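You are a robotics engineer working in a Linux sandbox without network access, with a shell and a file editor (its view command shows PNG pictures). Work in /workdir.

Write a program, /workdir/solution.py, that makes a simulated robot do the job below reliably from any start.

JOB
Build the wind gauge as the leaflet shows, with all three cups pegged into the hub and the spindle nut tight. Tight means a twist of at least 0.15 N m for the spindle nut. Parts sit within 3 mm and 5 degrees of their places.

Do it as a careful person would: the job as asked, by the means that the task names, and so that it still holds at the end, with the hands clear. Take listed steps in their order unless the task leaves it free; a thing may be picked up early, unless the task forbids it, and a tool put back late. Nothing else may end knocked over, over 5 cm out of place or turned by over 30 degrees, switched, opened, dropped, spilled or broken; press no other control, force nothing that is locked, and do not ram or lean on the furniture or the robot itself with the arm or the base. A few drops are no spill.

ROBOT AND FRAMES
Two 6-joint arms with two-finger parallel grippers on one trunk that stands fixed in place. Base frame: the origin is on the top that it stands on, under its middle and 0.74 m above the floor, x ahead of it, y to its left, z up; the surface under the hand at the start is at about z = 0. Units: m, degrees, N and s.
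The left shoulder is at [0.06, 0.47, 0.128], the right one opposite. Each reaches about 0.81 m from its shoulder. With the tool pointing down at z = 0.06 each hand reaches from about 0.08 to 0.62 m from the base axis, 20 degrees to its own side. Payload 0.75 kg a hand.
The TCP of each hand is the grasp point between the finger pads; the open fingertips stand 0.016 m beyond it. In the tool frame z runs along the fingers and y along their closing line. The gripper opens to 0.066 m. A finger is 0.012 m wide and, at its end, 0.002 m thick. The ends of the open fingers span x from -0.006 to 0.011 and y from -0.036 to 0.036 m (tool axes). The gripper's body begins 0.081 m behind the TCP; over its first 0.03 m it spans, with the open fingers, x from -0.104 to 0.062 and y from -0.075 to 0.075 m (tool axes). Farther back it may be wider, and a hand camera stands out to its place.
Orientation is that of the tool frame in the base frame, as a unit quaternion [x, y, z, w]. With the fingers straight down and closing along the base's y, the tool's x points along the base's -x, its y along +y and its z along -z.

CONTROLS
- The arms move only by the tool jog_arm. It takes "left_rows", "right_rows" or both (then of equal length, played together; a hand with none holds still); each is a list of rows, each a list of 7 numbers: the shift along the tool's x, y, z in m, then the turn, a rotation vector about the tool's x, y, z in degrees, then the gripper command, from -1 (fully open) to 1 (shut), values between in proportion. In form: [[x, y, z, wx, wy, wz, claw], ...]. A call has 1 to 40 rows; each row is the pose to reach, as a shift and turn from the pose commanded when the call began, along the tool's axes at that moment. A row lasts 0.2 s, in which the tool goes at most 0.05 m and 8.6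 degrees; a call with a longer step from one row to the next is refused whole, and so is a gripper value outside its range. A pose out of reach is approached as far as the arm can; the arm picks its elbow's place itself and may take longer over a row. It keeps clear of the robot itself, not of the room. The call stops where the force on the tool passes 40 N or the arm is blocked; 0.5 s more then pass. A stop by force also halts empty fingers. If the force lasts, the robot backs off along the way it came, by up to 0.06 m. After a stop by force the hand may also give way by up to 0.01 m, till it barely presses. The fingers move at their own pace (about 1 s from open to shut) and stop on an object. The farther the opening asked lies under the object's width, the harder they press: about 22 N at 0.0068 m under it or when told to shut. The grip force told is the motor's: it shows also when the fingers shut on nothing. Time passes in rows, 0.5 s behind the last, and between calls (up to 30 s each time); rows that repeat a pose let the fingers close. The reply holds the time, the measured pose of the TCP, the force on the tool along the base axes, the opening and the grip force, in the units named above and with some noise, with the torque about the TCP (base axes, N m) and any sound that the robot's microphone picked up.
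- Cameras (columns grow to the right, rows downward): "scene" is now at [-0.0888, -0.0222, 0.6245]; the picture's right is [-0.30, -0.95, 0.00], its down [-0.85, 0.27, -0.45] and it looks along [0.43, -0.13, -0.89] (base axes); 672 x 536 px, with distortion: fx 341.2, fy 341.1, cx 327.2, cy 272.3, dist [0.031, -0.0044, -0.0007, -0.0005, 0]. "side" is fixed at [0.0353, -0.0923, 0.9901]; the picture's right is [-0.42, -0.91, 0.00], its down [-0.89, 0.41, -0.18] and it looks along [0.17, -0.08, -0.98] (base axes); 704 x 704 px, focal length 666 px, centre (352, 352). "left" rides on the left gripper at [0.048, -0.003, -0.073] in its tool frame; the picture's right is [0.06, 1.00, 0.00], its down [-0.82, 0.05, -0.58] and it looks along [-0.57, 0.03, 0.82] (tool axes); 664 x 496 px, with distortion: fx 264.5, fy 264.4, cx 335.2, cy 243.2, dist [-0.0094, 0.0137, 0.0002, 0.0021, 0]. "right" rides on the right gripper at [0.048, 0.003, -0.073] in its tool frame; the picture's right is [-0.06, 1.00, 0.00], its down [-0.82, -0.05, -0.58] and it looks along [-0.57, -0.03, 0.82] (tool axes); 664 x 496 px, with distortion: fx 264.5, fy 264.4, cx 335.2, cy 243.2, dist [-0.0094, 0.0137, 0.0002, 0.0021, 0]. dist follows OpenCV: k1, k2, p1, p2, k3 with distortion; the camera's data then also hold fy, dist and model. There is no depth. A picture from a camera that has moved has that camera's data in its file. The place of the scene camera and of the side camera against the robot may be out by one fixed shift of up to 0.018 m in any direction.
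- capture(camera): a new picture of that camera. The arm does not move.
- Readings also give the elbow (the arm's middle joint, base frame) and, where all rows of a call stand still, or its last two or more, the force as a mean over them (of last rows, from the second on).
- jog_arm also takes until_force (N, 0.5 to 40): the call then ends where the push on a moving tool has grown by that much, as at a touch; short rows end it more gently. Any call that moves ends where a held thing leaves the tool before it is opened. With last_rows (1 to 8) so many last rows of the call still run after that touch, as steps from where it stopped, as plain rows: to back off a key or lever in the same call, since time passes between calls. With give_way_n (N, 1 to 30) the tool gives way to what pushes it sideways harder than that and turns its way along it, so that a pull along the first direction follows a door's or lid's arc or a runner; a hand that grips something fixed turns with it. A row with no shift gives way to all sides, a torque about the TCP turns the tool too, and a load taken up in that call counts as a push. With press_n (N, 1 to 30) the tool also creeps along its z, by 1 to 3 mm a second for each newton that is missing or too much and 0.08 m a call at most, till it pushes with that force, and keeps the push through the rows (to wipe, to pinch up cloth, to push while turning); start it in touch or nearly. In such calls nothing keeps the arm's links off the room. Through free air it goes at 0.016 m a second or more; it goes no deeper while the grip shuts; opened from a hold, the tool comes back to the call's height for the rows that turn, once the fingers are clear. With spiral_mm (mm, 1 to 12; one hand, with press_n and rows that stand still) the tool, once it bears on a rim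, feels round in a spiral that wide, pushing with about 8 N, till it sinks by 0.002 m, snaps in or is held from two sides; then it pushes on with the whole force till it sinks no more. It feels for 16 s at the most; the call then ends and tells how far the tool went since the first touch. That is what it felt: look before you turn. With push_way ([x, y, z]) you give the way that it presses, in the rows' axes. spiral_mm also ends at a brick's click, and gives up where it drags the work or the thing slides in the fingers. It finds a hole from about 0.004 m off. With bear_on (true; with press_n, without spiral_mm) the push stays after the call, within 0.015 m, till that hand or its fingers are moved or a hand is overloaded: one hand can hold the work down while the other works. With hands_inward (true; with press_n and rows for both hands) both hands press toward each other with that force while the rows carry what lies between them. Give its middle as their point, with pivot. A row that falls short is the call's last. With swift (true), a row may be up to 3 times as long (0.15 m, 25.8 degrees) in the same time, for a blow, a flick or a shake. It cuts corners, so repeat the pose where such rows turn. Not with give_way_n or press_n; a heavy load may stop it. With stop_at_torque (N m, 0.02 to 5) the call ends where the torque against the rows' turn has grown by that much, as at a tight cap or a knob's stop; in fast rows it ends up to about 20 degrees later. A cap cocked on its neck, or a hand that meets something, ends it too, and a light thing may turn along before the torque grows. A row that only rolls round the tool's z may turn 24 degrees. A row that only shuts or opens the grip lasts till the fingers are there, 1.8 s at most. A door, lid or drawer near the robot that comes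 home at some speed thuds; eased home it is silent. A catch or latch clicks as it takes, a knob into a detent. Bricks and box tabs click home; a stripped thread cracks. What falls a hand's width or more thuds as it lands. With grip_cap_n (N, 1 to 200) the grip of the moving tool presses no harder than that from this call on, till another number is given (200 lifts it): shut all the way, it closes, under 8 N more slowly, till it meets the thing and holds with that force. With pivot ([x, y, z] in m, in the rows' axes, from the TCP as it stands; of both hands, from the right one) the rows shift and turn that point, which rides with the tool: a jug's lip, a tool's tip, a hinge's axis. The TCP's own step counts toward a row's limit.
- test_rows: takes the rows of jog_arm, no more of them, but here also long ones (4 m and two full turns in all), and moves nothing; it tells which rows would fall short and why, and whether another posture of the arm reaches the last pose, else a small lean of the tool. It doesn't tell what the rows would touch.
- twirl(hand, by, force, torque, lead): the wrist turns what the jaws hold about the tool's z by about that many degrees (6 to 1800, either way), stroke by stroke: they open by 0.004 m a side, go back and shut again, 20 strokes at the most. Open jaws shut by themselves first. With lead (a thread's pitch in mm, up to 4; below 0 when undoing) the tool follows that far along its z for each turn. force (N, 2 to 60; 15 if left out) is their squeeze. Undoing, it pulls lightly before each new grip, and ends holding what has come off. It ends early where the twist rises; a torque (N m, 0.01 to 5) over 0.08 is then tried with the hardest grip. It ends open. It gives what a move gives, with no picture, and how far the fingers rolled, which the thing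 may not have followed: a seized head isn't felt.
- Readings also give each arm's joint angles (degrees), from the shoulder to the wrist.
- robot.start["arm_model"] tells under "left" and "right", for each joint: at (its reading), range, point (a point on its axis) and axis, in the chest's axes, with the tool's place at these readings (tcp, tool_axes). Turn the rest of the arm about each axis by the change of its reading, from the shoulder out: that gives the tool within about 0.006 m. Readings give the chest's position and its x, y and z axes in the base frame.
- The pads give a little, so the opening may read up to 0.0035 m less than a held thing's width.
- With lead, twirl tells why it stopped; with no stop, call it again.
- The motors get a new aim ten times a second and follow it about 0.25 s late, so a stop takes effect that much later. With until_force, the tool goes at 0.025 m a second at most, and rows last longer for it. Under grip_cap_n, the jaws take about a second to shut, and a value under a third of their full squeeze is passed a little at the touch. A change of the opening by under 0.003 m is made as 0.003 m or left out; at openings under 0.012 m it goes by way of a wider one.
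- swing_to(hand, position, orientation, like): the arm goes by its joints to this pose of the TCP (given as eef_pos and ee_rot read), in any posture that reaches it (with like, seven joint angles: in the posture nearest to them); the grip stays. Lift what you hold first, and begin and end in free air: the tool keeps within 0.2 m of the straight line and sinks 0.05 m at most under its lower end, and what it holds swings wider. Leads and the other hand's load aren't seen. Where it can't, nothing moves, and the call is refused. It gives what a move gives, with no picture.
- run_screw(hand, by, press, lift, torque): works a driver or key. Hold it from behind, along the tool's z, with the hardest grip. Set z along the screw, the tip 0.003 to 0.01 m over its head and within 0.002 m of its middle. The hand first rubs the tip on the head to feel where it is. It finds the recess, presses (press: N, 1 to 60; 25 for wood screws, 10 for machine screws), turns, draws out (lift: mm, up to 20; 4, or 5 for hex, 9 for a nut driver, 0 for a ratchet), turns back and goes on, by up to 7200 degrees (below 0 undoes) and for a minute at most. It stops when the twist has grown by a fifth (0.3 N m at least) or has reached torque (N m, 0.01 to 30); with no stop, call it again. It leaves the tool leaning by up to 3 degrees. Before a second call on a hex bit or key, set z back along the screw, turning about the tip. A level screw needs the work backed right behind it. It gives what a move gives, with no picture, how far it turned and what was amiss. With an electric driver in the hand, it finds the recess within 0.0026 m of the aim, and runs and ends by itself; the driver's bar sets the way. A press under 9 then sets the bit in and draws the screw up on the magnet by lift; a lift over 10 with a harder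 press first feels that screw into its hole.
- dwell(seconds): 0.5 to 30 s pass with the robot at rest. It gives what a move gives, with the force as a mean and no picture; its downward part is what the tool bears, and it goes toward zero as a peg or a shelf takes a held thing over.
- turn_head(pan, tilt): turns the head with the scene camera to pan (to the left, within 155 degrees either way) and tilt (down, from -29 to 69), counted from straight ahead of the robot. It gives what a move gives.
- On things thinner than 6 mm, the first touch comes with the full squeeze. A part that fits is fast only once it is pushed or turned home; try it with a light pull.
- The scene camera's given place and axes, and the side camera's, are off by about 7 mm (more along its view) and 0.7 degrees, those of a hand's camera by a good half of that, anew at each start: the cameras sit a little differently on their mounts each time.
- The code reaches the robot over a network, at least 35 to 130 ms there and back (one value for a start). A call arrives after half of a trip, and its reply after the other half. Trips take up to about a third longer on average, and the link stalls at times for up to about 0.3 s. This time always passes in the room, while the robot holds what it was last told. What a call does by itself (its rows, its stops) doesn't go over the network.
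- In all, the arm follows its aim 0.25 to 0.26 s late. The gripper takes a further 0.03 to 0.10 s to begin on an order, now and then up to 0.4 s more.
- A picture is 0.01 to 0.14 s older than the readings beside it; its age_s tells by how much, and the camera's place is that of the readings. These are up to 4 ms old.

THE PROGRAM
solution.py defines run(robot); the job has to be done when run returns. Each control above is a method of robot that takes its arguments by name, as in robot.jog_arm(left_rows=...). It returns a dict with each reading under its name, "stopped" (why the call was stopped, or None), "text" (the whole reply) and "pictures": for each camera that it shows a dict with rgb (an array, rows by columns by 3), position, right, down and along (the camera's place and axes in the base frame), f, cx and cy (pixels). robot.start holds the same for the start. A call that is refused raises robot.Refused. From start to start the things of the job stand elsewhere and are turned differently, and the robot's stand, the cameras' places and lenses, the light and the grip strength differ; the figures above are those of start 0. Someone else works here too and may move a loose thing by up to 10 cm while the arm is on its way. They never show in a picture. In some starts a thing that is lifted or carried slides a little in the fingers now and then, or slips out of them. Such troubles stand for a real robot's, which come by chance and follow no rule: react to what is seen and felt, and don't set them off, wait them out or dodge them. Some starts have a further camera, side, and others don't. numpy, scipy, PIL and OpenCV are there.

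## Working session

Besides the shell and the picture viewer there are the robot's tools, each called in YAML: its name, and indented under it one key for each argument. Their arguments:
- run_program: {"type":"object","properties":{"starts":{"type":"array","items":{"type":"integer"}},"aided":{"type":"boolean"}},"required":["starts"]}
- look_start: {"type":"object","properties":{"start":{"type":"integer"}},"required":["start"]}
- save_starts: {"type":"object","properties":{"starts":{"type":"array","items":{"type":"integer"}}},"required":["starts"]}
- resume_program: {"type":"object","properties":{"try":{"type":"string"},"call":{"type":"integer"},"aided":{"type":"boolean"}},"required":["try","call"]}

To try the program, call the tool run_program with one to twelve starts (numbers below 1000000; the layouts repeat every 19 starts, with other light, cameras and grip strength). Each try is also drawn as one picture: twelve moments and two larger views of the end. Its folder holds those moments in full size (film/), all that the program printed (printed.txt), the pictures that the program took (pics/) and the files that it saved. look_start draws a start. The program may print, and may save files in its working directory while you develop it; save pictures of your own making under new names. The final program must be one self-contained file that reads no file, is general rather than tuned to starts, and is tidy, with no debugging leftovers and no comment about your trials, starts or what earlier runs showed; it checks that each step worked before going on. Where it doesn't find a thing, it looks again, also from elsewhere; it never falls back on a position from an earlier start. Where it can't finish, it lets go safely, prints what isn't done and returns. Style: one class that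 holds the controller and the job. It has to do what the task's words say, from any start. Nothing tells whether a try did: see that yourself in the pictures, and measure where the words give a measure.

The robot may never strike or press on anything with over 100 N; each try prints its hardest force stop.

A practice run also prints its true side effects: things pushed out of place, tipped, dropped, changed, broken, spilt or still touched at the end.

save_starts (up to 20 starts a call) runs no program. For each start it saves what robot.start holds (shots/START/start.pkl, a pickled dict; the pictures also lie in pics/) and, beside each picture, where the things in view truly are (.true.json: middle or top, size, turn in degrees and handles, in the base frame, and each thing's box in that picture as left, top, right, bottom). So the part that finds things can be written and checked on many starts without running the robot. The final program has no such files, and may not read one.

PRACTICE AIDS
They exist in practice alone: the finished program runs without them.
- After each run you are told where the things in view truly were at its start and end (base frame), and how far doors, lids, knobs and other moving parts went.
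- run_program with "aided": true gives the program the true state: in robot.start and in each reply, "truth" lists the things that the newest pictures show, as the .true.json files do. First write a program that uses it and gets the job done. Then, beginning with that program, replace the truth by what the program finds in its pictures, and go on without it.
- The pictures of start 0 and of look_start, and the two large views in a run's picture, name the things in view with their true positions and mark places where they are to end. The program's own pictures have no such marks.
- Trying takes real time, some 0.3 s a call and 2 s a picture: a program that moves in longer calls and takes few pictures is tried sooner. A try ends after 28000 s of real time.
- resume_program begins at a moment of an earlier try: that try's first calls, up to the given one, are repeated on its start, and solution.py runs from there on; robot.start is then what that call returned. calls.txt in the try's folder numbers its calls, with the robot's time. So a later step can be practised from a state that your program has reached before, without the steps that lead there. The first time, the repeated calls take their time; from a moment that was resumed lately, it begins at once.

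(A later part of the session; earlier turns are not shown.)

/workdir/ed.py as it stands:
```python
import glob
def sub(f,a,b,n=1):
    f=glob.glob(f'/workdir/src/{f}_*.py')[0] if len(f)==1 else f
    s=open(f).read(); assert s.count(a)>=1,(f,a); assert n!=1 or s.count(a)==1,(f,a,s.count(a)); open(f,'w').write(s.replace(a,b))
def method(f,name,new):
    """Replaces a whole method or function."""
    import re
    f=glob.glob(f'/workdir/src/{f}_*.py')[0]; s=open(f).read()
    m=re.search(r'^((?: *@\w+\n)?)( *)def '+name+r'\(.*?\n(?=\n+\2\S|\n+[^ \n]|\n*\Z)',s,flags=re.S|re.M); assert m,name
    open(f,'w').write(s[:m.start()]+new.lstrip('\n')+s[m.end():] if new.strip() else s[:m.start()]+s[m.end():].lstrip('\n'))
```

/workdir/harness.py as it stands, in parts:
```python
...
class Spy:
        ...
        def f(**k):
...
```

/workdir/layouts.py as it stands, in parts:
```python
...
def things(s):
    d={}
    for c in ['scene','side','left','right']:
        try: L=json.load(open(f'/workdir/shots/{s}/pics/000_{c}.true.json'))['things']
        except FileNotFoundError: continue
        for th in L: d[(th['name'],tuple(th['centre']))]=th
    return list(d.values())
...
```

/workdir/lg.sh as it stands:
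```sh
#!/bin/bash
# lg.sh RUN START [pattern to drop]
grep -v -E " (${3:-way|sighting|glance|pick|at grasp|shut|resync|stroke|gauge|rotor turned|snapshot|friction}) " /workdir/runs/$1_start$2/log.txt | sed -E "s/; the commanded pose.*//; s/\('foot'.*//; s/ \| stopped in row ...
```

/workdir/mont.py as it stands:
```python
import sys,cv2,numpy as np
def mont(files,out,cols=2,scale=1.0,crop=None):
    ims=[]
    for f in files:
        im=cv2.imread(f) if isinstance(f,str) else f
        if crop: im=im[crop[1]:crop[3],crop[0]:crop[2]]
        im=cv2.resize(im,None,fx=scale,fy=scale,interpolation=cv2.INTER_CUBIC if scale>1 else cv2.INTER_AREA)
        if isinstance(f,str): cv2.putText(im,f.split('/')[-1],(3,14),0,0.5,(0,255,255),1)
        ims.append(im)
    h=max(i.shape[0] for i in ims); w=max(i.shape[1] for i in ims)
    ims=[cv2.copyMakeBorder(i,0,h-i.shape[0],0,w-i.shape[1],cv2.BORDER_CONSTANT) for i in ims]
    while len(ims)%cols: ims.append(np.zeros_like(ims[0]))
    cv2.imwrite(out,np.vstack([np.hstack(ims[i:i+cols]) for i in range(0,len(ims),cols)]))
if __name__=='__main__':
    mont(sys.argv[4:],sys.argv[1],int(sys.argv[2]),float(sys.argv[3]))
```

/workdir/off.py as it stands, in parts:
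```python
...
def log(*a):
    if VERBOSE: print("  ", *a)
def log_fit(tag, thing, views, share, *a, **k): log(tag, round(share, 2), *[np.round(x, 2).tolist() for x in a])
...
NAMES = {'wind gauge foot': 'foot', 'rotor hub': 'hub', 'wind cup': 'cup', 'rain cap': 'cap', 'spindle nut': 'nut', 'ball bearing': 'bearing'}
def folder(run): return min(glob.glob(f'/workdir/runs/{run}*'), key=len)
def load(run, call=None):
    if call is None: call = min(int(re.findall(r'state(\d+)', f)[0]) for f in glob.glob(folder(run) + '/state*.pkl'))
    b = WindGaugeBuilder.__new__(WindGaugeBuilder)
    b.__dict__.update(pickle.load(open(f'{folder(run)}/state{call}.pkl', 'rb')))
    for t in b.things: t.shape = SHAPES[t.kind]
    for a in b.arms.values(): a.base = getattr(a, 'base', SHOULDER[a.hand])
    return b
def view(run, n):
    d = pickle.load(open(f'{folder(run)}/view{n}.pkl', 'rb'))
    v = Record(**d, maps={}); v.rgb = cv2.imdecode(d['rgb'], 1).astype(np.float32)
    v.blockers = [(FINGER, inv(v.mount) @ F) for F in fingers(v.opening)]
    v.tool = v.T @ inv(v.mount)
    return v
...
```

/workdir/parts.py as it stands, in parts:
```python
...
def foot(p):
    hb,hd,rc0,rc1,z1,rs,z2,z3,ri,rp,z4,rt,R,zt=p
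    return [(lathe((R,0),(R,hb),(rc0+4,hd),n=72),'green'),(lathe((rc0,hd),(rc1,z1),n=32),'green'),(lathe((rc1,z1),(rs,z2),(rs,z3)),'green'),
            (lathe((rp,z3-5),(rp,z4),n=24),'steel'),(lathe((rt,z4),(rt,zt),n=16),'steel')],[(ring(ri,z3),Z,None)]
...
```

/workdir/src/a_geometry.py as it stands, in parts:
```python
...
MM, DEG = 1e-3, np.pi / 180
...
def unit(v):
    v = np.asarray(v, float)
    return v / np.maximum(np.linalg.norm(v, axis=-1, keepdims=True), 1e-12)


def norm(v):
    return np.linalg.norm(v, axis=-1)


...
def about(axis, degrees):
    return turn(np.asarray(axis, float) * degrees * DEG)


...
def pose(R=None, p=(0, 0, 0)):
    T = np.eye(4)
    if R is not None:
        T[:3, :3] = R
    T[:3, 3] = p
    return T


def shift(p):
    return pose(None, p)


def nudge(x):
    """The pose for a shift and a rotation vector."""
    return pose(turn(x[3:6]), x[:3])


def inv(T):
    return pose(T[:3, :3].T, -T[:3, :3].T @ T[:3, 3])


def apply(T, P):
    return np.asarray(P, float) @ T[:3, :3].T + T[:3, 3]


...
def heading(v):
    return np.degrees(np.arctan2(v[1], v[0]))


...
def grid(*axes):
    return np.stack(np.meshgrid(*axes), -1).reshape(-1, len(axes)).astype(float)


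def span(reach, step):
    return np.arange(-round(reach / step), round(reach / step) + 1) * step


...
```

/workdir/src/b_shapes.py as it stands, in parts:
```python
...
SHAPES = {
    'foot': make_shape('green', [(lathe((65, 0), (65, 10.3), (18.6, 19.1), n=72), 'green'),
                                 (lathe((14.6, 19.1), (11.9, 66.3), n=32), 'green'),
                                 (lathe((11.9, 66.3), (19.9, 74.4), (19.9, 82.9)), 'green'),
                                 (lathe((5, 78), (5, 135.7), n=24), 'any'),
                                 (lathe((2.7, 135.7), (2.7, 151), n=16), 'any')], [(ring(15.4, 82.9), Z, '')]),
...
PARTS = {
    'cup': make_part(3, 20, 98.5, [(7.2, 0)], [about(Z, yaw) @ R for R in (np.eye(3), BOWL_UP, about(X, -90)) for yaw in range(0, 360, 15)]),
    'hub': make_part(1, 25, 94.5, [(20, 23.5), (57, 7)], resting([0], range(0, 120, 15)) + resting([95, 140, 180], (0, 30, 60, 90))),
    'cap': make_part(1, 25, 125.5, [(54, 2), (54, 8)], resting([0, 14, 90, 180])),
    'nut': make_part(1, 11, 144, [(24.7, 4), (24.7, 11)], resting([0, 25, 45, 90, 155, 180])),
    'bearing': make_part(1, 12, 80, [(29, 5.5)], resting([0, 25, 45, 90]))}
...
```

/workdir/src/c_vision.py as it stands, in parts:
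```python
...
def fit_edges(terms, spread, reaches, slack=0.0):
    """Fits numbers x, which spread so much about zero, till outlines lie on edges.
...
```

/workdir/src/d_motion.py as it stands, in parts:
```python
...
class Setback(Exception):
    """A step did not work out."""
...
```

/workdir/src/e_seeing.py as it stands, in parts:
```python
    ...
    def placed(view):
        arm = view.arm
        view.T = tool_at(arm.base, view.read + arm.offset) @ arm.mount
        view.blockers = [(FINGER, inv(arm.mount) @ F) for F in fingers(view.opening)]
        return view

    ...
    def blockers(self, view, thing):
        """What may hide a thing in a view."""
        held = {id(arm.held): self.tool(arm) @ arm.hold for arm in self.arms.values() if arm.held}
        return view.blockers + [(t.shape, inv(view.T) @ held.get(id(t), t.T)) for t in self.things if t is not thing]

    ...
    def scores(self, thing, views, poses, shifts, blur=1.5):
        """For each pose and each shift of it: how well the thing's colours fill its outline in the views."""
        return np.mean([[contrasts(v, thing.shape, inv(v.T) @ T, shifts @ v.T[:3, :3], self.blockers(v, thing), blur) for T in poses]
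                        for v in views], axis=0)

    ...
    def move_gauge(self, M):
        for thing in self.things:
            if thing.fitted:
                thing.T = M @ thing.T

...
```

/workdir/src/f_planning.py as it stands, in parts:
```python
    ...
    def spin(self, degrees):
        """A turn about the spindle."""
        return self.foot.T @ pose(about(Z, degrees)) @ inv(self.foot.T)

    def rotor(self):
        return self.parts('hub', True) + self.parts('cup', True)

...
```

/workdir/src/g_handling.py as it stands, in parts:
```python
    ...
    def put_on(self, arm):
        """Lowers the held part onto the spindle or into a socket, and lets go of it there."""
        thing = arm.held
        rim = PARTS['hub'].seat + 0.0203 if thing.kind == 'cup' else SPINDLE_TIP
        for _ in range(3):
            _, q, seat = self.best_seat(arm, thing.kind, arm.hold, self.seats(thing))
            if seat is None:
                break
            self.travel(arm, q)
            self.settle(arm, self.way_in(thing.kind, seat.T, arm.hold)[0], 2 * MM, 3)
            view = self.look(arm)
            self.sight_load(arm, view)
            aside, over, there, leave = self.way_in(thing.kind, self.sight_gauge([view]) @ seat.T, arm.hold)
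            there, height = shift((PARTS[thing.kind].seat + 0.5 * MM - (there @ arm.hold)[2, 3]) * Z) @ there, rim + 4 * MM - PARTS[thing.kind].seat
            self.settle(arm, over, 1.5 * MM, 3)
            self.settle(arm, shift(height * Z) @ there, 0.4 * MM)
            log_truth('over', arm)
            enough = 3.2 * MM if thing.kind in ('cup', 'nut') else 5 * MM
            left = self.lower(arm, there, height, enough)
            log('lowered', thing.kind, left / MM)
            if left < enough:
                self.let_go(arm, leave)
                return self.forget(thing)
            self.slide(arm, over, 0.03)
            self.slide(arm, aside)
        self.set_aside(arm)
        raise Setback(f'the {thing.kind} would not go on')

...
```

```bash
cd /workdir; cat > e3.py <<'EOF'
from ed import *
method('g','sight_gauge','''
    def register(self, view):
        """Sets a view right against the gauge and corrects the turn of the rotor. Gives the move that the gauge seemed to have made."""
        seen = [t for t in self.things if t.fitted and t.kind in ('foot', 'bearing', 'hub', 'cap')]
        top = apply(self.foot.T, 0.1 * Z)
        across = unit(np.cross(top - view.T[:3, 3], view.T[:3, 1]))
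        shifts = grid(span(10, 1), span(10, 1)) * MM @ [across, unit(np.cross(top - view.T[:3, 3], across))]
        score = sum(self.scores(t, [view], [t.T], shifts)[0] for t in seen) - 5 * norm(shifts)
        whole = lambda x: shift(top + shifts[score.argmax()]) @ nudge(np.r_[x[:5], 0]) @ shift(-top)
        place = lambda x, t: inv(view.T) @ whole(x) @ self.spin(x[5] / DEG * (t.kind == 'hub')) @ t.T
        terms = [(view, t.shape, lambda x, t=t: place(x, t), self.blockers(view, t)) for t in seen]
        x, share = fit_edges(terms, np.array([1.5, 1.5, 1.5, 0.6, 0.6, 4]) * np.repeat([MM, DEG], 3), (6, 4, 3, 2, 2))
        view.T = inv(whole(x)) @ view.T
        self.turn_records(x[5] / DEG)
        log_fit('gauge', None, [view], share, (apply(whole(x), top) - top) / MM, x[3:] / DEG, shifts[score.argmax()] / MM)
        if share < 0.45:
            raise Setback('the gauge is not where it was')
        return whole(x)

    def turn_records(self, degrees):
        for thing in self.rotor():
            thing.T = self.spin(degrees) @ thing.T
''')
EOF
python3 e3.py; cat > t37.py <<'EOF'
from off import *
import off, sys
from mont import mont
def loadc(s,call):
    b=load('026_start'+s,call); T,A=pickle.load(open(f'cal026_{s}.pkl','rb'))
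    for h,a in b.arms.items(): a.offset,a.base,a.mount=A[h]
    b.move_gauge(T@inv(b.foot.T)); return b
def viewc(b,s,n):
    v=view('026_start'+s,n); v.arm=b.arms[v.hand]; return b.placed(v)
def true_gauge(b,v,truth):
    b.things=[b.foot]
    for t in truth:
        k=NAMES.get(t['name']); c=np.array(t['centre'])
        if k in('bearing','hub','cap') and norm(c[:2]-f[:2])<0.01 and abs(c[2]-PARTS[k].seat-SHAPES[k].middle[2])<0.004:
            b.things.append(Record(kind=k,shape=SHAPES[k],fitted=True,T=b.foot.T@pose(about(Z,t['yaw']+3*(k=='hub')),PARTS[k].seat*Z)))
if __name__=='__main__':
  for s in sys.argv[1:]:
    L=[l.split() for l in open(folder('026_start'+s)+'/log.txt')]
    states=sorted(int(re.findall(r'state(\d+)',f)[0]) for f in glob.glob(folder('026_start'+s)+'/state*.pkl'))
    for i,l in enumerate(L):
        if len(l)>1 and l[1]=='gauge' and L[i-1][1]=='load':
            n=int(l[0]); b=loadc(s,max(x for x in states if x<n)); v=viewc(b,s,n)
            th={t['name']:t for t in v.truth}
            kind=L[i-1][2]
            b.things=[t for t in b.things if t.fitted]
            if b.rotor() and 'rotor hub' in th:
                d=(th['rotor hub']['yaw']-heading(b.rotor()[0].T[:3,0])+60)%120-60; b.turn_records(d+3)
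            off.log=lambda *a: print(s,n,kind,v.hand,'old',l[3],*a[1:])
            try: b.register(v)
            except Setback: print('FAIL')
EOF
python3 t37.py 8 15 1 2 3 4 6 7 2>&1 | cut -c1-150
```

```text
8 114 bearing right old 0.99 1.0 [-0.1, -1.05, 0.69] [0.16, 0.15, 0.0] [-0.09, -1.0, 0.01]
8 162 hub right old 0.88 0.77 [0.07, 0.87, 0.21] [0.19, 0.27, 0.0] [-0.19, 0.98, 0.01]
8 234 cup right old 0.32 0.65 [-0.38, -0.6, 0.91] [0.44, -0.17, -3.26] [-0.05, 0.59, 0.8]
8 272 cup right old 0.22 0.72 [-0.56, -0.54, 1.1] [0.54, -0.13, -2.36] [-0.05, 0.62, 0.78]
8 312 cup right old 0.73 0.64 [0.64, 0.15, 0.62] [0.17, 0.15, -0.47] [0.84, -0.01, 1.14]
8 373 cup left old 0.65 0.69 [0.48, 1.2, -1.97] [0.41, -0.19, 1.72] [0.14, 1.65, -1.5]
8 433 cup left old 0.80 0.77 [-0.18, 0.07, 0.38] [-0.21, 0.38, -2.52] [0.0, 0.0, 0.0]
8 494 cap right old 0.82 0.57 [0.46, 1.08, 0.46] [-0.08, 0.14, -0.91] [0.76, 0.65, 0.01]
8 538 nut right old 0.95 0.66 [-0.11, -0.38, -0.36] [0.41, -0.06, 0.0] [0.0, 0.0, 0.0]
15 122 bearing right old 0.99 0.99 [0.1, -0.13, -0.11] [0.09, 0.02, 0.0] [0.0, 0.0, 0.0]
15 174 hub right old 0.97 0.85 [-0.21, 0.12, -0.54] [0.02, -0.08, 0.0] [0.0, 0.0, 0.0]
15 278 cup right old 0.74 0.75 [-0.66, -0.46, -0.17] [0.04, -0.08, -3.12] [-0.23, -0.5, -0.83]
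15 391 cup right old 0.66 0.74 [0.71, -0.24, -0.6] [-0.12, 0.16, 0.16] [0.44, -1.26, -0.48]
15 456 cup left old 0.93 0.82 [-0.03, 0.4, -0.15] [-0.01, 0.05, -0.32] [0.0, 0.0, 0.0]
15 524 cap right old 0.88 0.7 [0.22, 0.65, -0.6] [-0.24, 0.17, -2.76] [0.0, 0.0, 0.0]
15 573 nut right old 0.98 0.98 [-0.33, -0.16, -0.83] [0.17, -0.1, 0.0] [0.0, 0.0, 0.0]
1 213 bearing right old 0.99 1.0 [-0.57, -0.38, -0.1] [0.03, 0.03, 0.0] [0.0, 0.0, 0.0]
1 262 hub right old 0.88 0.77 [0.67, 0.07, -0.06] [-0.15, 0.19, 0.0] [0.91, 0.42, -0.01]
1 308 cup right old 0.24 0.64 [4.15, 0.92, -1.77] [-0.12, 0.1, -4.21] [4.7, 0.45, -1.65]
1 364 cup right old 0.58 0.69 [-0.17, -2.89, -1.1] [0.1, -0.24, -1.42] [0.18, -1.89, -1.19]
1 464 cup left old 1.00 1.0 [1.58, 0.4, -1.82] [-0.12, 0.0, 0.0] [1.76, 0.75, -2.08]
1 509 cup left old 0.97 0.82 [0.63, -0.62, -0.27] [-0.12, 0.39, -0.15] [0.82, -1.09, 0.37]
1 565 cup left old 0.76 0.78 [1.27, 0.01, 0.71] [-0.19, -0.22, 0.57] [1.87, 0.1, 0.69]
1 616 cap right old 0.74 0.54 [0.87, -1.94, -0.46] [0.42, 0.38, -0.11] [0.57, -2.16, -0.04]
1 666 nut right old 0.98 0.97 [-0.46, 0.23, 0.41] [-0.28, -0.13, 0.0] [0.0, 0.0, 0.0]
2 104 bearing right old 0.99 0.99 [-1.87, -0.59, -0.39] [-0.04, -0.01, 0.0] [-2.17, -0.53, -0.07]
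2 157 hub right old 0.95 0.81 [-1.27, 0.04, -0.25] [0.21, 0.21, 0.0] [-1.0, 0.06, 0.01]
2 207 cup right old 0.67 0.72 [1.17, -1.96, 2.51] [-0.19, -0.08, -5.29] [1.64, -1.82, 2.0]
2 270 cup left old 0.99 0.99 [0.87, 0.33, -0.86] [-0.07, -0.04, 0.0] [0.83, 0.5, -1.03]
2 311 cup right old 0.80 0.55 [0.35, 0.03, 0.02] [0.29, 0.28, 0.27] [0.0, 0.0, 0.0]
2 352 cap right old 0.76 0.56 [0.52, -1.53, -0.29] [0.59, 0.48, -1.21] [0.44, -0.9, 0.01]
2 402 nut right old 0.97 0.54 [-1.84, 1.11, -0.1] [-0.11, 0.01, -0.16] [-1.94, 1.12, 0.01]
3 111 bearing right old 0.98 0.99 [1.2, 0.03, 0.74] [-0.26, -0.02, 0.0] [1.27, 0.61, 0.15]
3 163 hub right old 0.96 0.9 [0.48, 0.04, 0.4] [0.13, 0.54, 0.0] [0.0, 0.0, 0.0]
3 216 cup right old 0.74 0.81 [0.25, -0.86, 0.13] [0.06, -0.33, -3.47] [0.0, 0.0, 0.0]
3 278 cup left old 0.75 0.67 [0.09, -0.73, 0.76] [0.28, 0.22, -1.75] [-0.19, -0.89, 0.42]
3 334 cup right old 0.18 0.12 [11.7, 4.72, 0.5] [-0.12, 0.14, -0.24] [12.05, 4.32, 0.31]
FAIL
3 385 cup right old 0.85 0.84 [0.69, -0.88, 0.08] [-0.18, -0.12, -0.66] [0.87, -0.22, -0.45]
3 454 cup left old 0.81 0.78 [0.96, -0.29, 0.16] [0.27, 0.26, 0.28] [0.97, 0.23, -0.08]
3 501 cap right old 0.79 0.72 [0.65, 0.62, -0.04] [0.03, -0.06, -2.37] [0.56, 0.83, 0.02]
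3 549 nut right old 0.98 0.93 [0.6, -0.16, -0.48] [0.16, 0.18, 0.0] [0.96, -0.29, -0.02]
4 105 bearing right old 1.00 1.0 [-0.85, 0.0, -0.07] [0.03, 0.14, 0.0] [-0.94, 0.33, -0.01]
4 161 hub right old 0.98 0.88 [-0.26, -0.31, -0.66] [0.08, -0.14, 0.0] [0.0, 0.0, 0.0]
4 213 cup right old 0.74 0.72 [0.82, -0.72, 0.46] [0.17, 0.3, -3.07] [0.57, -0.79, 0.22]
4 285 cup left old 0.77 0.77 [-1.02, 0.52, -0.53] [0.47, 0.27, -2.19] [-0.6, -0.1, -0.79]
4 354 cup left old 0.93 0.73 [-0.37, 0.08, -0.01] [-0.09, -0.29, 0.14] [0.0, 0.0, 0.0]
4 398 cap right old 0.74 0.71 [-0.68, -0.94, -0.36] [-0.02, -0.2, -2.96] [-0.32, -0.95, -0.01]
4 506 nut right old 0.98 0.58 [-0.01, -0.39, -0.34] [0.06, 0.01, -0.01] [0.0, 0.0, 0.0]
6 107 bearing right old 0.99 0.99 [-1.65, 0.38, 0.05] [-0.19, -0.11, 0.0] [-0.95, 0.33, 0.02]
6 163 hub right old 0.97 0.85 [-1.06, 0.45, -0.01] [-0.22, -0.4, 0.0] [-0.95, 0.31, 0.02]
6 283 cup right old 0.75 0.74 [-0.85, -0.89, -1.09] [-0.15, 0.88, -3.06] [-1.54, -1.13, -0.6]
6 357 cup right old 0.76 0.74 [-0.65, -1.27, -0.07] [-0.01, 0.57, -3.18] [-0.19, -0.63, -0.76]
6 409 cup right old 0.91 0.5 [-0.86, -0.05, -0.01] [-0.16, -0.27, 0.42] [-0.95, 0.31, 0.05]
6 459 cap right old 0.85 0.75 [0.98, 1.23, -0.08] [-0.19, 0.11, -3.27] [0.75, 0.66, -0.0]
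6 508 nut right old 0.98 0.98 [1.13, 0.35, -0.41] [0.02, -0.03, 0.0] [0.98, 0.18, -0.0]
7 245 bearing right old 0.99 1.0 [-0.0, -0.35, -0.28] [0.15, 0.07, 0.0] [0.0, 0.0, 0.0]
7 363 hub right old 0.98 0.87 [0.02, -1.01, -0.6] [0.18, -0.03, 0.0] [-0.1, -0.99, 0.04]
7 466 cup right old 0.76 0.44 [-0.05, -0.09, 0.83] [0.11, 0.49, 0.0] [-0.12, 0.44, 0.89]
FAIL
7 555 cup left old 0.52 0.17 [0.68, 0.27, 0.42] [0.0, 0.01, 0.0] [0.79, 0.17, 0.59]
FAIL
7 620 cup right old 0.89 0.5 [-0.15, -0.55, 0.16] [-0.04, -0.08, 0.0] [-0.14, -0.99, 0.01]
7 686 cup right old 0.71 0.58 [-0.03, -0.49, -0.0] [-0.11, -0.26, 0.0] [0.0, 0.0, 0.0]
7 732 cup right old 0.96 0.47 [0.12, 0.52, -0.28] [-0.19, -0.2, -1.27] [-0.01, 1.0, 0.05]
7 775 cap right old 0.63 0.45 [0.61, -0.36, -0.99] [0.01, 0.16, -1.39] [0.99, -0.09, -0.05]
FAIL
7 824 nut right old 0.98 0.98 [-0.25, -0.57, -1.05] [0.27, -0.07, 0.0] [-0.77, -0.64, -0.06]
```

```bash
cd /workdir; python3 mont.py v/a.jpg 3 0.5 runs/026_start3/o0334_gauge0.jpg runs/026_start7/o0555_gauge0.jpg runs/026_start7/o0466_gauge0.jpg runs/026_start1/o0308_gauge0.jpg runs/026_start8/o0234_gauge0.jpg runs/026_start7/o0732_gauge0.jpg; ./lg.sh 026 7 "way|sighting|glance|at grasp|shut|resync|stroke|snapshot|friction" | sed -n '/^363/,/^700/p' | cut -c1-170 | head -70
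```

```text
363 load hub at [ 328.6 -195.6  185. ] tilt 0 err [-7.4 -6.6 -1. ] t0 share 0.84 [ 0.1  0.  -0.1 -0.   0.1  0. ]
363 gauge  share 0.98 [-0.7 -0.3  0.3  0.3  0.3  0. ]
369 over [ 328.1 -158.8  194.7] ('hub', [0.336, -0.149, 0.171], -106.0, 0) 
376 blocked 42.56 39.50
377 TEXT jog_arm the right tool went since the first touch: [0.0003, -0.002, -0.0434]
377 felt [ 0.7 -1.  -0.9  0.7 -0.7  0.6]
377 lowered hub -0.86
387 gauge  share 0.41 [-1.2  0.1 -0.4  0.1 -0.1  0. ]
387 SETBACK the gauge is not where it was
394 gauge  share 0.39 [-1.2 -0.2 -0.2 -0.1  0.1  0. ]
394 SETBACK the gauge is not where it was
397 leaflet leaflet at [ 601.  -157.   132.5] tilt 0 share 0.87 0.63
403 gauge  share 0.56 [-0.4 -0.1  0.1  0.2 -0.2  0. ]
403 confirm hub at [ 331.1 -155.3  106.7] tilt 0 err [-5.9 -5.3 -3.3] t0 share 0.52 0.45 [ 0.  -0.3 -3.   0.5  0.  -1.3]
414 inspect cup at [ 251.1 -114.9   21.9] tilt 1 err [ 3.1 -9.9 12.9] t90 share 0.45 [0.39 0.38 0.45 0.38] 0.51
420 inspect cup at [ 235.  -149.    23.4] tilt 88 err [-13.  -44.   14.4] t90 share 0.21 [0.21 0.15 0.16 0.08] 0.23
429 inspect cup at [ 240.5 -106.9    7. ] tilt 90 err [-7.5 -1.9 -2. ] t90 share 0.93 [0.93 0.24 0.34 0.29] 0.51
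449 rotor turned 3 0.43
449 gauge  share 0.81 [-0.9 -0.8 -0.8  0.3 -0.2 -2.2]
449 plan cup right 10.57 13.28 [ 67.5  37.4  67.4  -6.8 103.9 -13.2] [-0.7 -0.7 -0. ]
451 pick cup at [ 241.6 -111.6    8.5] tilt 91 err [-6.4 -6.6 -0.5] t90 share 0.85 [ 2.5 -5.7  3.1 -1.4  1.1  1.9]
454 pick cup at [ 241.7 -111.5    9.9] tilt 92 err [-6.3 -6.5  0.9] t90 share 0.84 [0.1 0.1 1.3 0.7 0.9 0. ]
460 load cup at [ 243.2 -112.    38. ] tilt 92 err [-6.8 -7.   1. ] t92 share 0.89 [ 0.6 -0.2 -0.4 -0.1  0.1 -0.1]
466 load cup at [ 257.2 -191.4  159.6] tilt 0 err [-6.8 -5.4  0.6] t1 share 0.88 [ 0.1  0.  -0.3 -0.3  0.2 -0.1]
466 gauge  share 0.76 [ 1.2  0.4  1.   0.4 -0.2 -5.7]
476 over [ 287.3 -185.5  139.6] ('cup', [0.277, -0.17, 0.139], -152.0, 1) 
479 blocked 16.14 11.30
480 TEXT jog_arm the right tool went since the first touch: [-0.0004, -0.0014, -0.0146]
480 felt [ 0.1 -1.6  2.2  1.4 -0.5  0.5]
481 lowered cup 1.68
491 rotor turned 3 0.36
491 gauge  share 0.42 [ 0.2  2.  -0.5 -0.5 -0.1  0.5]
491 SETBACK the gauge is not where it was
498 rotor turned 3 0.36
498 gauge  share 0.43 [-0.   1.9 -0.3 -0.6 -0.  -3. ]
498 SETBACK the gauge is not where it was
501 leaflet leaflet at [ 601.  -157.   132.5] tilt 0 share 0.86 0.63
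507 rotor turned 0 0.41
507 gauge  share 0.56 [ 1.4  0.   0.3  0.3  0.2 -4.3]
507 confirm cup at [ 268.  -177.6  118.9] tilt 5 err [-8.  -6.6  1.9] t4 share 0.70 0.61 [ 1.2  0.1  3.4  1.7 -4.4 -0. ]
530 rotor turned 3 0.33
530 gauge  share 0.54 [ 0.7 -1.  -0.4 -0.1 -0.  -2.8]
530 plan cup left 0.86 4.44 [-76.8 -12.8 133.9  -0.5  38.8   1.7] [ 0.1 -1.  -0. ]
537 pick cup at [144.8 120.8   9.3] tilt 90 err [-3.2 -0.2  0.3] t90 share 0.84 [ 5.3  5.4 -0.2  0.4  0.4 -1.8]
541 pick cup at [144.2 121.    9.3] tilt 91 err [-3.8 -0.   0.3] t90 share 0.77 [-0.8  0.3  0.3  0.3 -0.8  0.3]
550 load cup at [145.9 119.7  44.8] tilt 91 err [-3.1 -1.3 -0.2] t92 share 0.87 [-1.6  0.3  1.1 -0.3 -0.7  0.6]
555 load cup at [379.9 -90.7 161.2] tilt 0 err [-8.1 -5.7 -0.8] t0 share 0.89 [-0.  -0.   0.1 -0.1 -0.  -0. ]
555 gauge  share 0.52 [-0.6  0.6 -0.5 -0.   0.1 -2.5]
566 over [ 343.4 -111.   138.1] ('cup', [0.381, -0.102, 0.139], 57.0, 1) 
567 blocked 20.39 17.30
568 TEXT jog_arm the left tool went since the first touch: [-0.0007, 0.0008, -0.0145]
568 felt [-1.8  0.9 -1.4 -1.8 -1.3 -1.4]
568 lowered cup -1.37
579 rotor turned -15 0.21
579 gauge  share 0.69 [-1.5  0.9 -0.4  0.2 -0.1 -0. ]
579 confirm cup at [ 274.2 -129.4  127.4] tilt 2 err [1.2 7.6 9.4] t3 share 0.24 0.23 [ 4.7 -3.1  7.1  1.5  0.4  1.2]
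579 SETBACK the cup does not sit right
586 rotor turned 12 0.39
586 gauge  share 0.66 [-0.3  0.5 -1.   0.1 -0.2  2.9]
586 confirm cup at [ 263.8 -139.9  116.9] tilt 3 err [-9.2 -2.9 -1.1] t3 share 0.94 0.65 [ 0.7 -0.5 -0.2 -2.4 -2.3  0.1]
586 plan cup right 4.53 5.81 [  59.6  -11.9  111.1  -11.    65.3 -145.7] [-0.2  0.  -1. ]
591 pick cup at [ 267.  -169.5  118.9] tilt 5 err [ -6.  -32.5   0.9] t3 share 0.08 [-1.   8.2 -0.1  0.1  0.1  0.1]
591 SETBACK the cup is no longer where it was
598 rotor turned -117 0.82
598 gauge  share 0.48 [ 0.4  0.5 -0.6 -0.4 -0.  -1.5]
598 confirm cup at [ 267.9 -147.1  123.8] tilt 2 err [ -5.1 -10.1   5.8] t3 share 0.62 0.57 [ 2.7 -1.3  5.9 -0.2 -1.8  0.7]
598 plan cup right 1.80 2.69 [  58.     2.4   91.8   -5.2   83.  -119.8] [-0.1  0.  -1. ]
601 pick cup at [ 266.5 -144.3  123.7] tilt 2 err [-6.5 -7.3  5.7] t3 share 0.73 [-1.3  2.4  0.4 -0.7 -0.4 -0.1]
610 pick cup at [ 267.7 -143.9  123.5] tilt 3 err [-5.3 -6.9  5.5] t3 share 0.78 [ 1.  -0.3 -0.2 -1.1  0.3 -0.4]
618 load cup at [ 265.8 -143.6  147.7] tilt 3 err [-7.2 -6.6 -0.3] t3 share 0.88 [-2.2 -0.2  4.8 -0.   0.6 -0.1]
```

View /workdir/v/a.jpg

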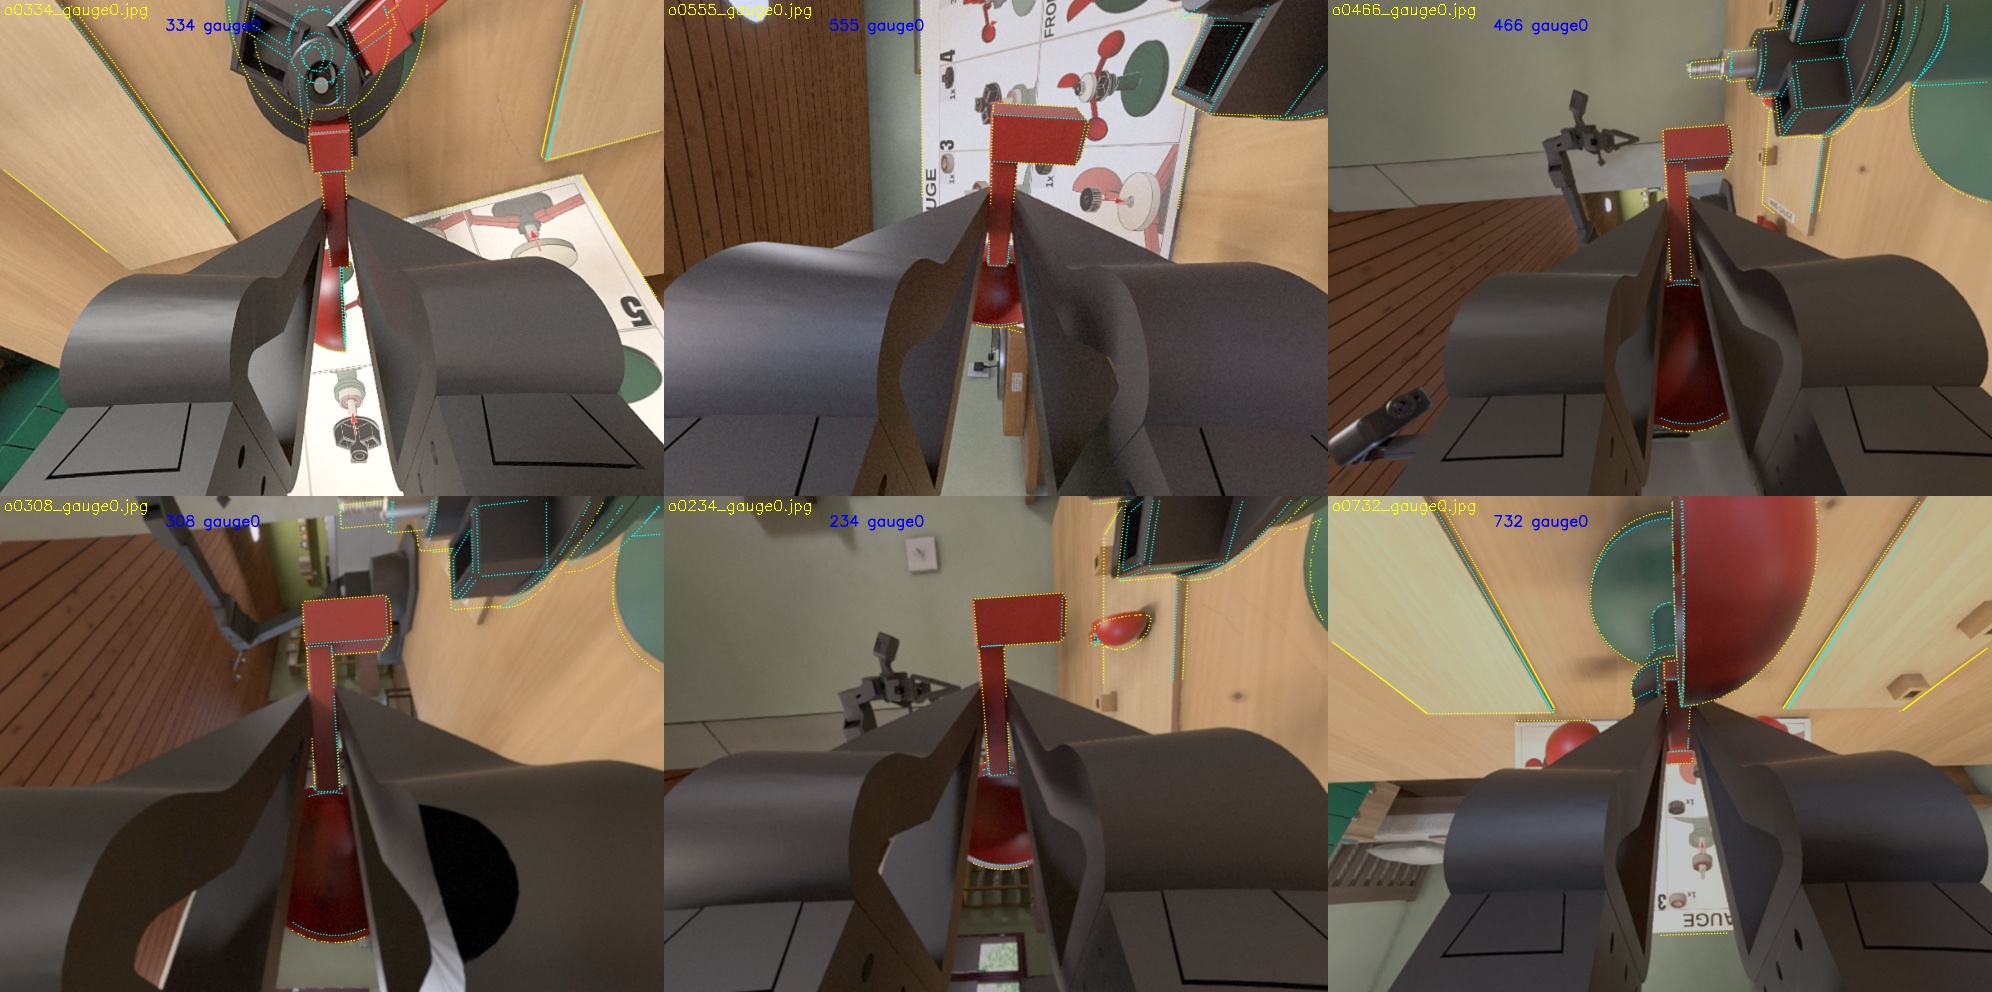

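```bash
cd /workdir; ./lg.sh 026 3 "way|sighting|glance|at grasp|resync|stroke|snapshot|friction" | sed -n '/^278/,/^400/p' | cut -c1-170 | head -40; python3 - <<'EOF'
from off import *
for n in sorted(int(re.findall(r'view(\d+)',f)[0]) for f in glob.glob(folder('026_start3')+'/view*.pkl')):
    if 270<n<350:
        v=view('026_start3',n); print(n,[(t['name'][-4:],t['centre'],t['yaw'],t['tilt']) for t in v.truth if t['name'] in('rotor hub','wind gauge foot','wind cup') and t['centre'][2]>0.06])
EOF
```

```text
278 load cup at [365.1  26.8 161.1] tilt 1 err [ 7.1 -2.2  0.1] t1 share 0.88 [ 0.5 -0.1 -1.1  0.4  5.4 -0.2]
278 gauge  share 0.75 [-0.  -0.1 -0.   0.6  0.1  0.3]
288 over [337.2  -4.7 140.2] ('cup', [0.352, 0.013, 0.14], 84.0, 1) 
291 blocked 14.31 11.30
292 TEXT jog_arm the left tool went since the first touch: [0.0068, 0.0003, -0.0015]
292 felt [ 6.8 -1.  -2.4 -2.9 -3.1 -3.1]
292 lowered cup -2.38
303 rotor turned 141 0.72
303 gauge  share 0.69 [-1.7 -0.2 -0.3  0.4 -0.2 -2. ]
303 confirm cup at [397.2 -77.8 119.7] tilt 4 err [ 1.2 -0.8  1.7] t4 share 0.65 0.59 [-4.2  3.3  3.8  1.1  4.2 -1.3]
303 SETBACK the cup does not sit right
312 rotor turned 0 0.84
312 gauge  share 0.59 [ 0.4  1.  -0.   0.6  0.1  0. ]
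312 plan cup right 1.73 1.93 [ 52.4  36.2  40.9  -1.7 102.5  70.3] [ 0.1  0.  -1. ]
316 pick cup at [401.  -79.  119.6] tilt 6 err [ 5.  -2.   1.6] t4 share 0.73 [ 2.8 -2.   1.  -0.5  1.8  0.9]
321 pick cup at [401.  -79.1 119.5] tilt 7 err [ 5.  -2.1  1.5] t4 share 0.78 [-0.2 -0.1  0.4  0.2  0.5  0.2]
327 shut 6.80
329 load cup at [400.5 -80.2 147.9] tilt 6 err [ 5.5 -1.2  0.9] t4 share 0.85 [ 0.1  0.7  0.6 -0.8 -0.1  0.7]
334 load cup at [406.2 -73.2 159.9] tilt 1 err [ 5.2 -1.2  0.9] t2 share 0.82 [ 0.1 -0.7  0.   0.8  0.2 -1.1]
334 gauge  share 0.18 [ 0.  -0.5  0.1 -0.  -0.1 -0.2]
334 SETBACK the gauge is not where it was
338 load cup at [ 403.8 -304.5  110.4] tilt 71 err [ 2.8 -1.5 -0.6] t70 share 0.91 [-4.8 -0.   4.3  0.5 -0.5  0.6]
355 rotor turned 6 0.92
355 gauge  share 0.88 [ 0.6 -0.5 -0.1  0.1 -0.   0.4]
355 confirm cup at [400.2 -68.4 123.8] tilt 1 err [ 75.2 -81.4   6.8] t4 share 0.03 0.04 [-4.1  3.8  4.3 -0.5  0.1  0.3]
364 inspect cup at [ 309.4 -343.3   19.1] tilt 91 err [ 2.4 -1.3 -1.9] t90 share 0.88 [0.88 0.55 0.21 0.22] 0.70
364 plan cup right 5.30 7.52 [ 24.4  -7.9 126.6   7.1  61.3  94. ] [-0.1  1.  -0. ]
367 pick cup at [ 309.9 -343.5   19.4] tilt 91 err [ 2.9 -1.5 -1.6] t90 share 0.75 [ 0.9  0.1  0.3 -0.2  0.2 -0.5]
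372 pick cup at [ 310.  -343.7   19.8] tilt 91 err [ 3.  -1.7 -1.2] t90 share 0.68 [ 0.  -0.2  1.2  0.6  0.6  0. ]
378 shut 6.80
380 load cup at [ 313.6 -343.5   50.2] tilt 91 err [ 2.6 -1.5 -1.8] t90 share 0.80 [ 0.4  0.1 -0.7  0.1  0.1 -0.2]
385 load cup at [423.2 -77.2 158.6] tilt 0 err [ 5.2 -2.2 -0.4] t1 share 0.84 [ 0.1 -0.  -0.4  0.   0.2  0. ]
385 gauge  share 0.85 [ 0.1 -0.3  0.3 -0.1 -0.3  0.9]
396 over [388.2 -71.3 139.4] ('cup', [0.4, -0.071, 0.14], -10.0, 1) 
399 blocked 14.76 11.30
400 TEXT jog_arm the right tool went since the first touch: [0.0007, -0.0024, -0.001]
273 [(' hub', [0.337, -0.05, 0.11], -156.0, 1), (' cup', [0.383, -0.096, 0.118], -36.0, 4), ('foot', [0.337, -0.05, 0.076], -90.0, 0)]
278 [(' hub', [0.337, -0.05, 0.11], -156.0, 1), (' cup', [0.383, -0.096, 0.118], -36.0, 4), (' cup', [0.358, 0.029, 0.161], 78.0, 1), ('foot', [0.337, -0.05, 0.076], -90.0, 0)]
300 [(' hub', [0.337, -0.05, 0.11], -137.0, 2), (' cup', [0.396, -0.077, 0.118], -17.0, 4), (' cup', [0.333, 0.015, 0.118], 103.0, 5), ('foot', [0.337, -0.05, 0.076], -90.0, 0)]
303 [(' hub', [0.337, -0.05, 0.11], -137.0, 2), (' cup', [0.396, -0.077, 0.118], -17.0, 4), (' cup', [0.333, 0.015, 0.118], 103.0, 5), ('foot', [0.337, -0.05, 0.076], -90.0, 0)]
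307 [(' hub', [0.337, -0.05, 0.11], -137.0, 2), (' cup', [0.396, -0.077, 0.118], -17.0, 4), (' cup', [0.333, 0.015, 0.118], 103.0, 5), ('foot', [0.337, -0.05, 0.076], -90.0, 0)]
312 [(' hub', [0.337, -0.05, 0.11], -137.0, 2), (' cup', [0.396, -0.077, 0.118], -17.0, 4), (' cup', [0.333, 0.015, 0.118], 103.0, 5), ('foot', [0.337, -0.05, 0.076], -90.0, 0)]
316 [(' hub', [0.337, -0.05, 0.11], -137.0, 2), (' cup', [0.396, -0.077, 0.118], -17.0, 4), (' cup', [0.333, 0.015, 0.118], 103.0, 5), ('foot', [0.337, -0.05, 0.076], -90.0, 0)]
321 [(' hub', [0.337, -0.05, 0.11], -137.0, 2), (' cup', [0.396, -0.077, 0.118], -17.0, 4), (' cup', [0.333, 0.015, 0.118], 103.0, 5), ('foot', [0.337, -0.05, 0.076], -90.0, 0)]
329 [(' hub', [0.337, -0.05, 0.137], -138.0, 1), (' cup', [0.395, -0.079, 0.147], -18.0, 4), (' cup', [0.333, 0.014, 0.145], 102.0, 4), ('foot', [0.337, -0.05, 0.076], -90.0, 0)]
334 [(' hub', [0.342, -0.049, 0.139], -131.0, 2), (' cup', [0.401, -0.072, 0.159], -14.0, 2), (' cup', [0.331, 0.015, 0.145], 109.0, 5), ('foot', [0.34, -0.05, 0.077], -90.0, 2)]
338 [(' hub', [0.337, -0.05, 0.11], -131.0, 2), (' cup', [0.401, -0.303, 0.111], -62.0, 70), (' cup', [0.325, 0.013, 0.117], 110.0, 4), ('foot', [0.337, -0.05, 0.076], -90.0, 0)]
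349 [(' hub', [0.337, -0.05, 0.11], -131.0, 2), (' cup', [0.325, 0.013, 0.117], 110.0, 4), ('foot', [0.337, -0.05, 0.076], -90.0, 0)]
```

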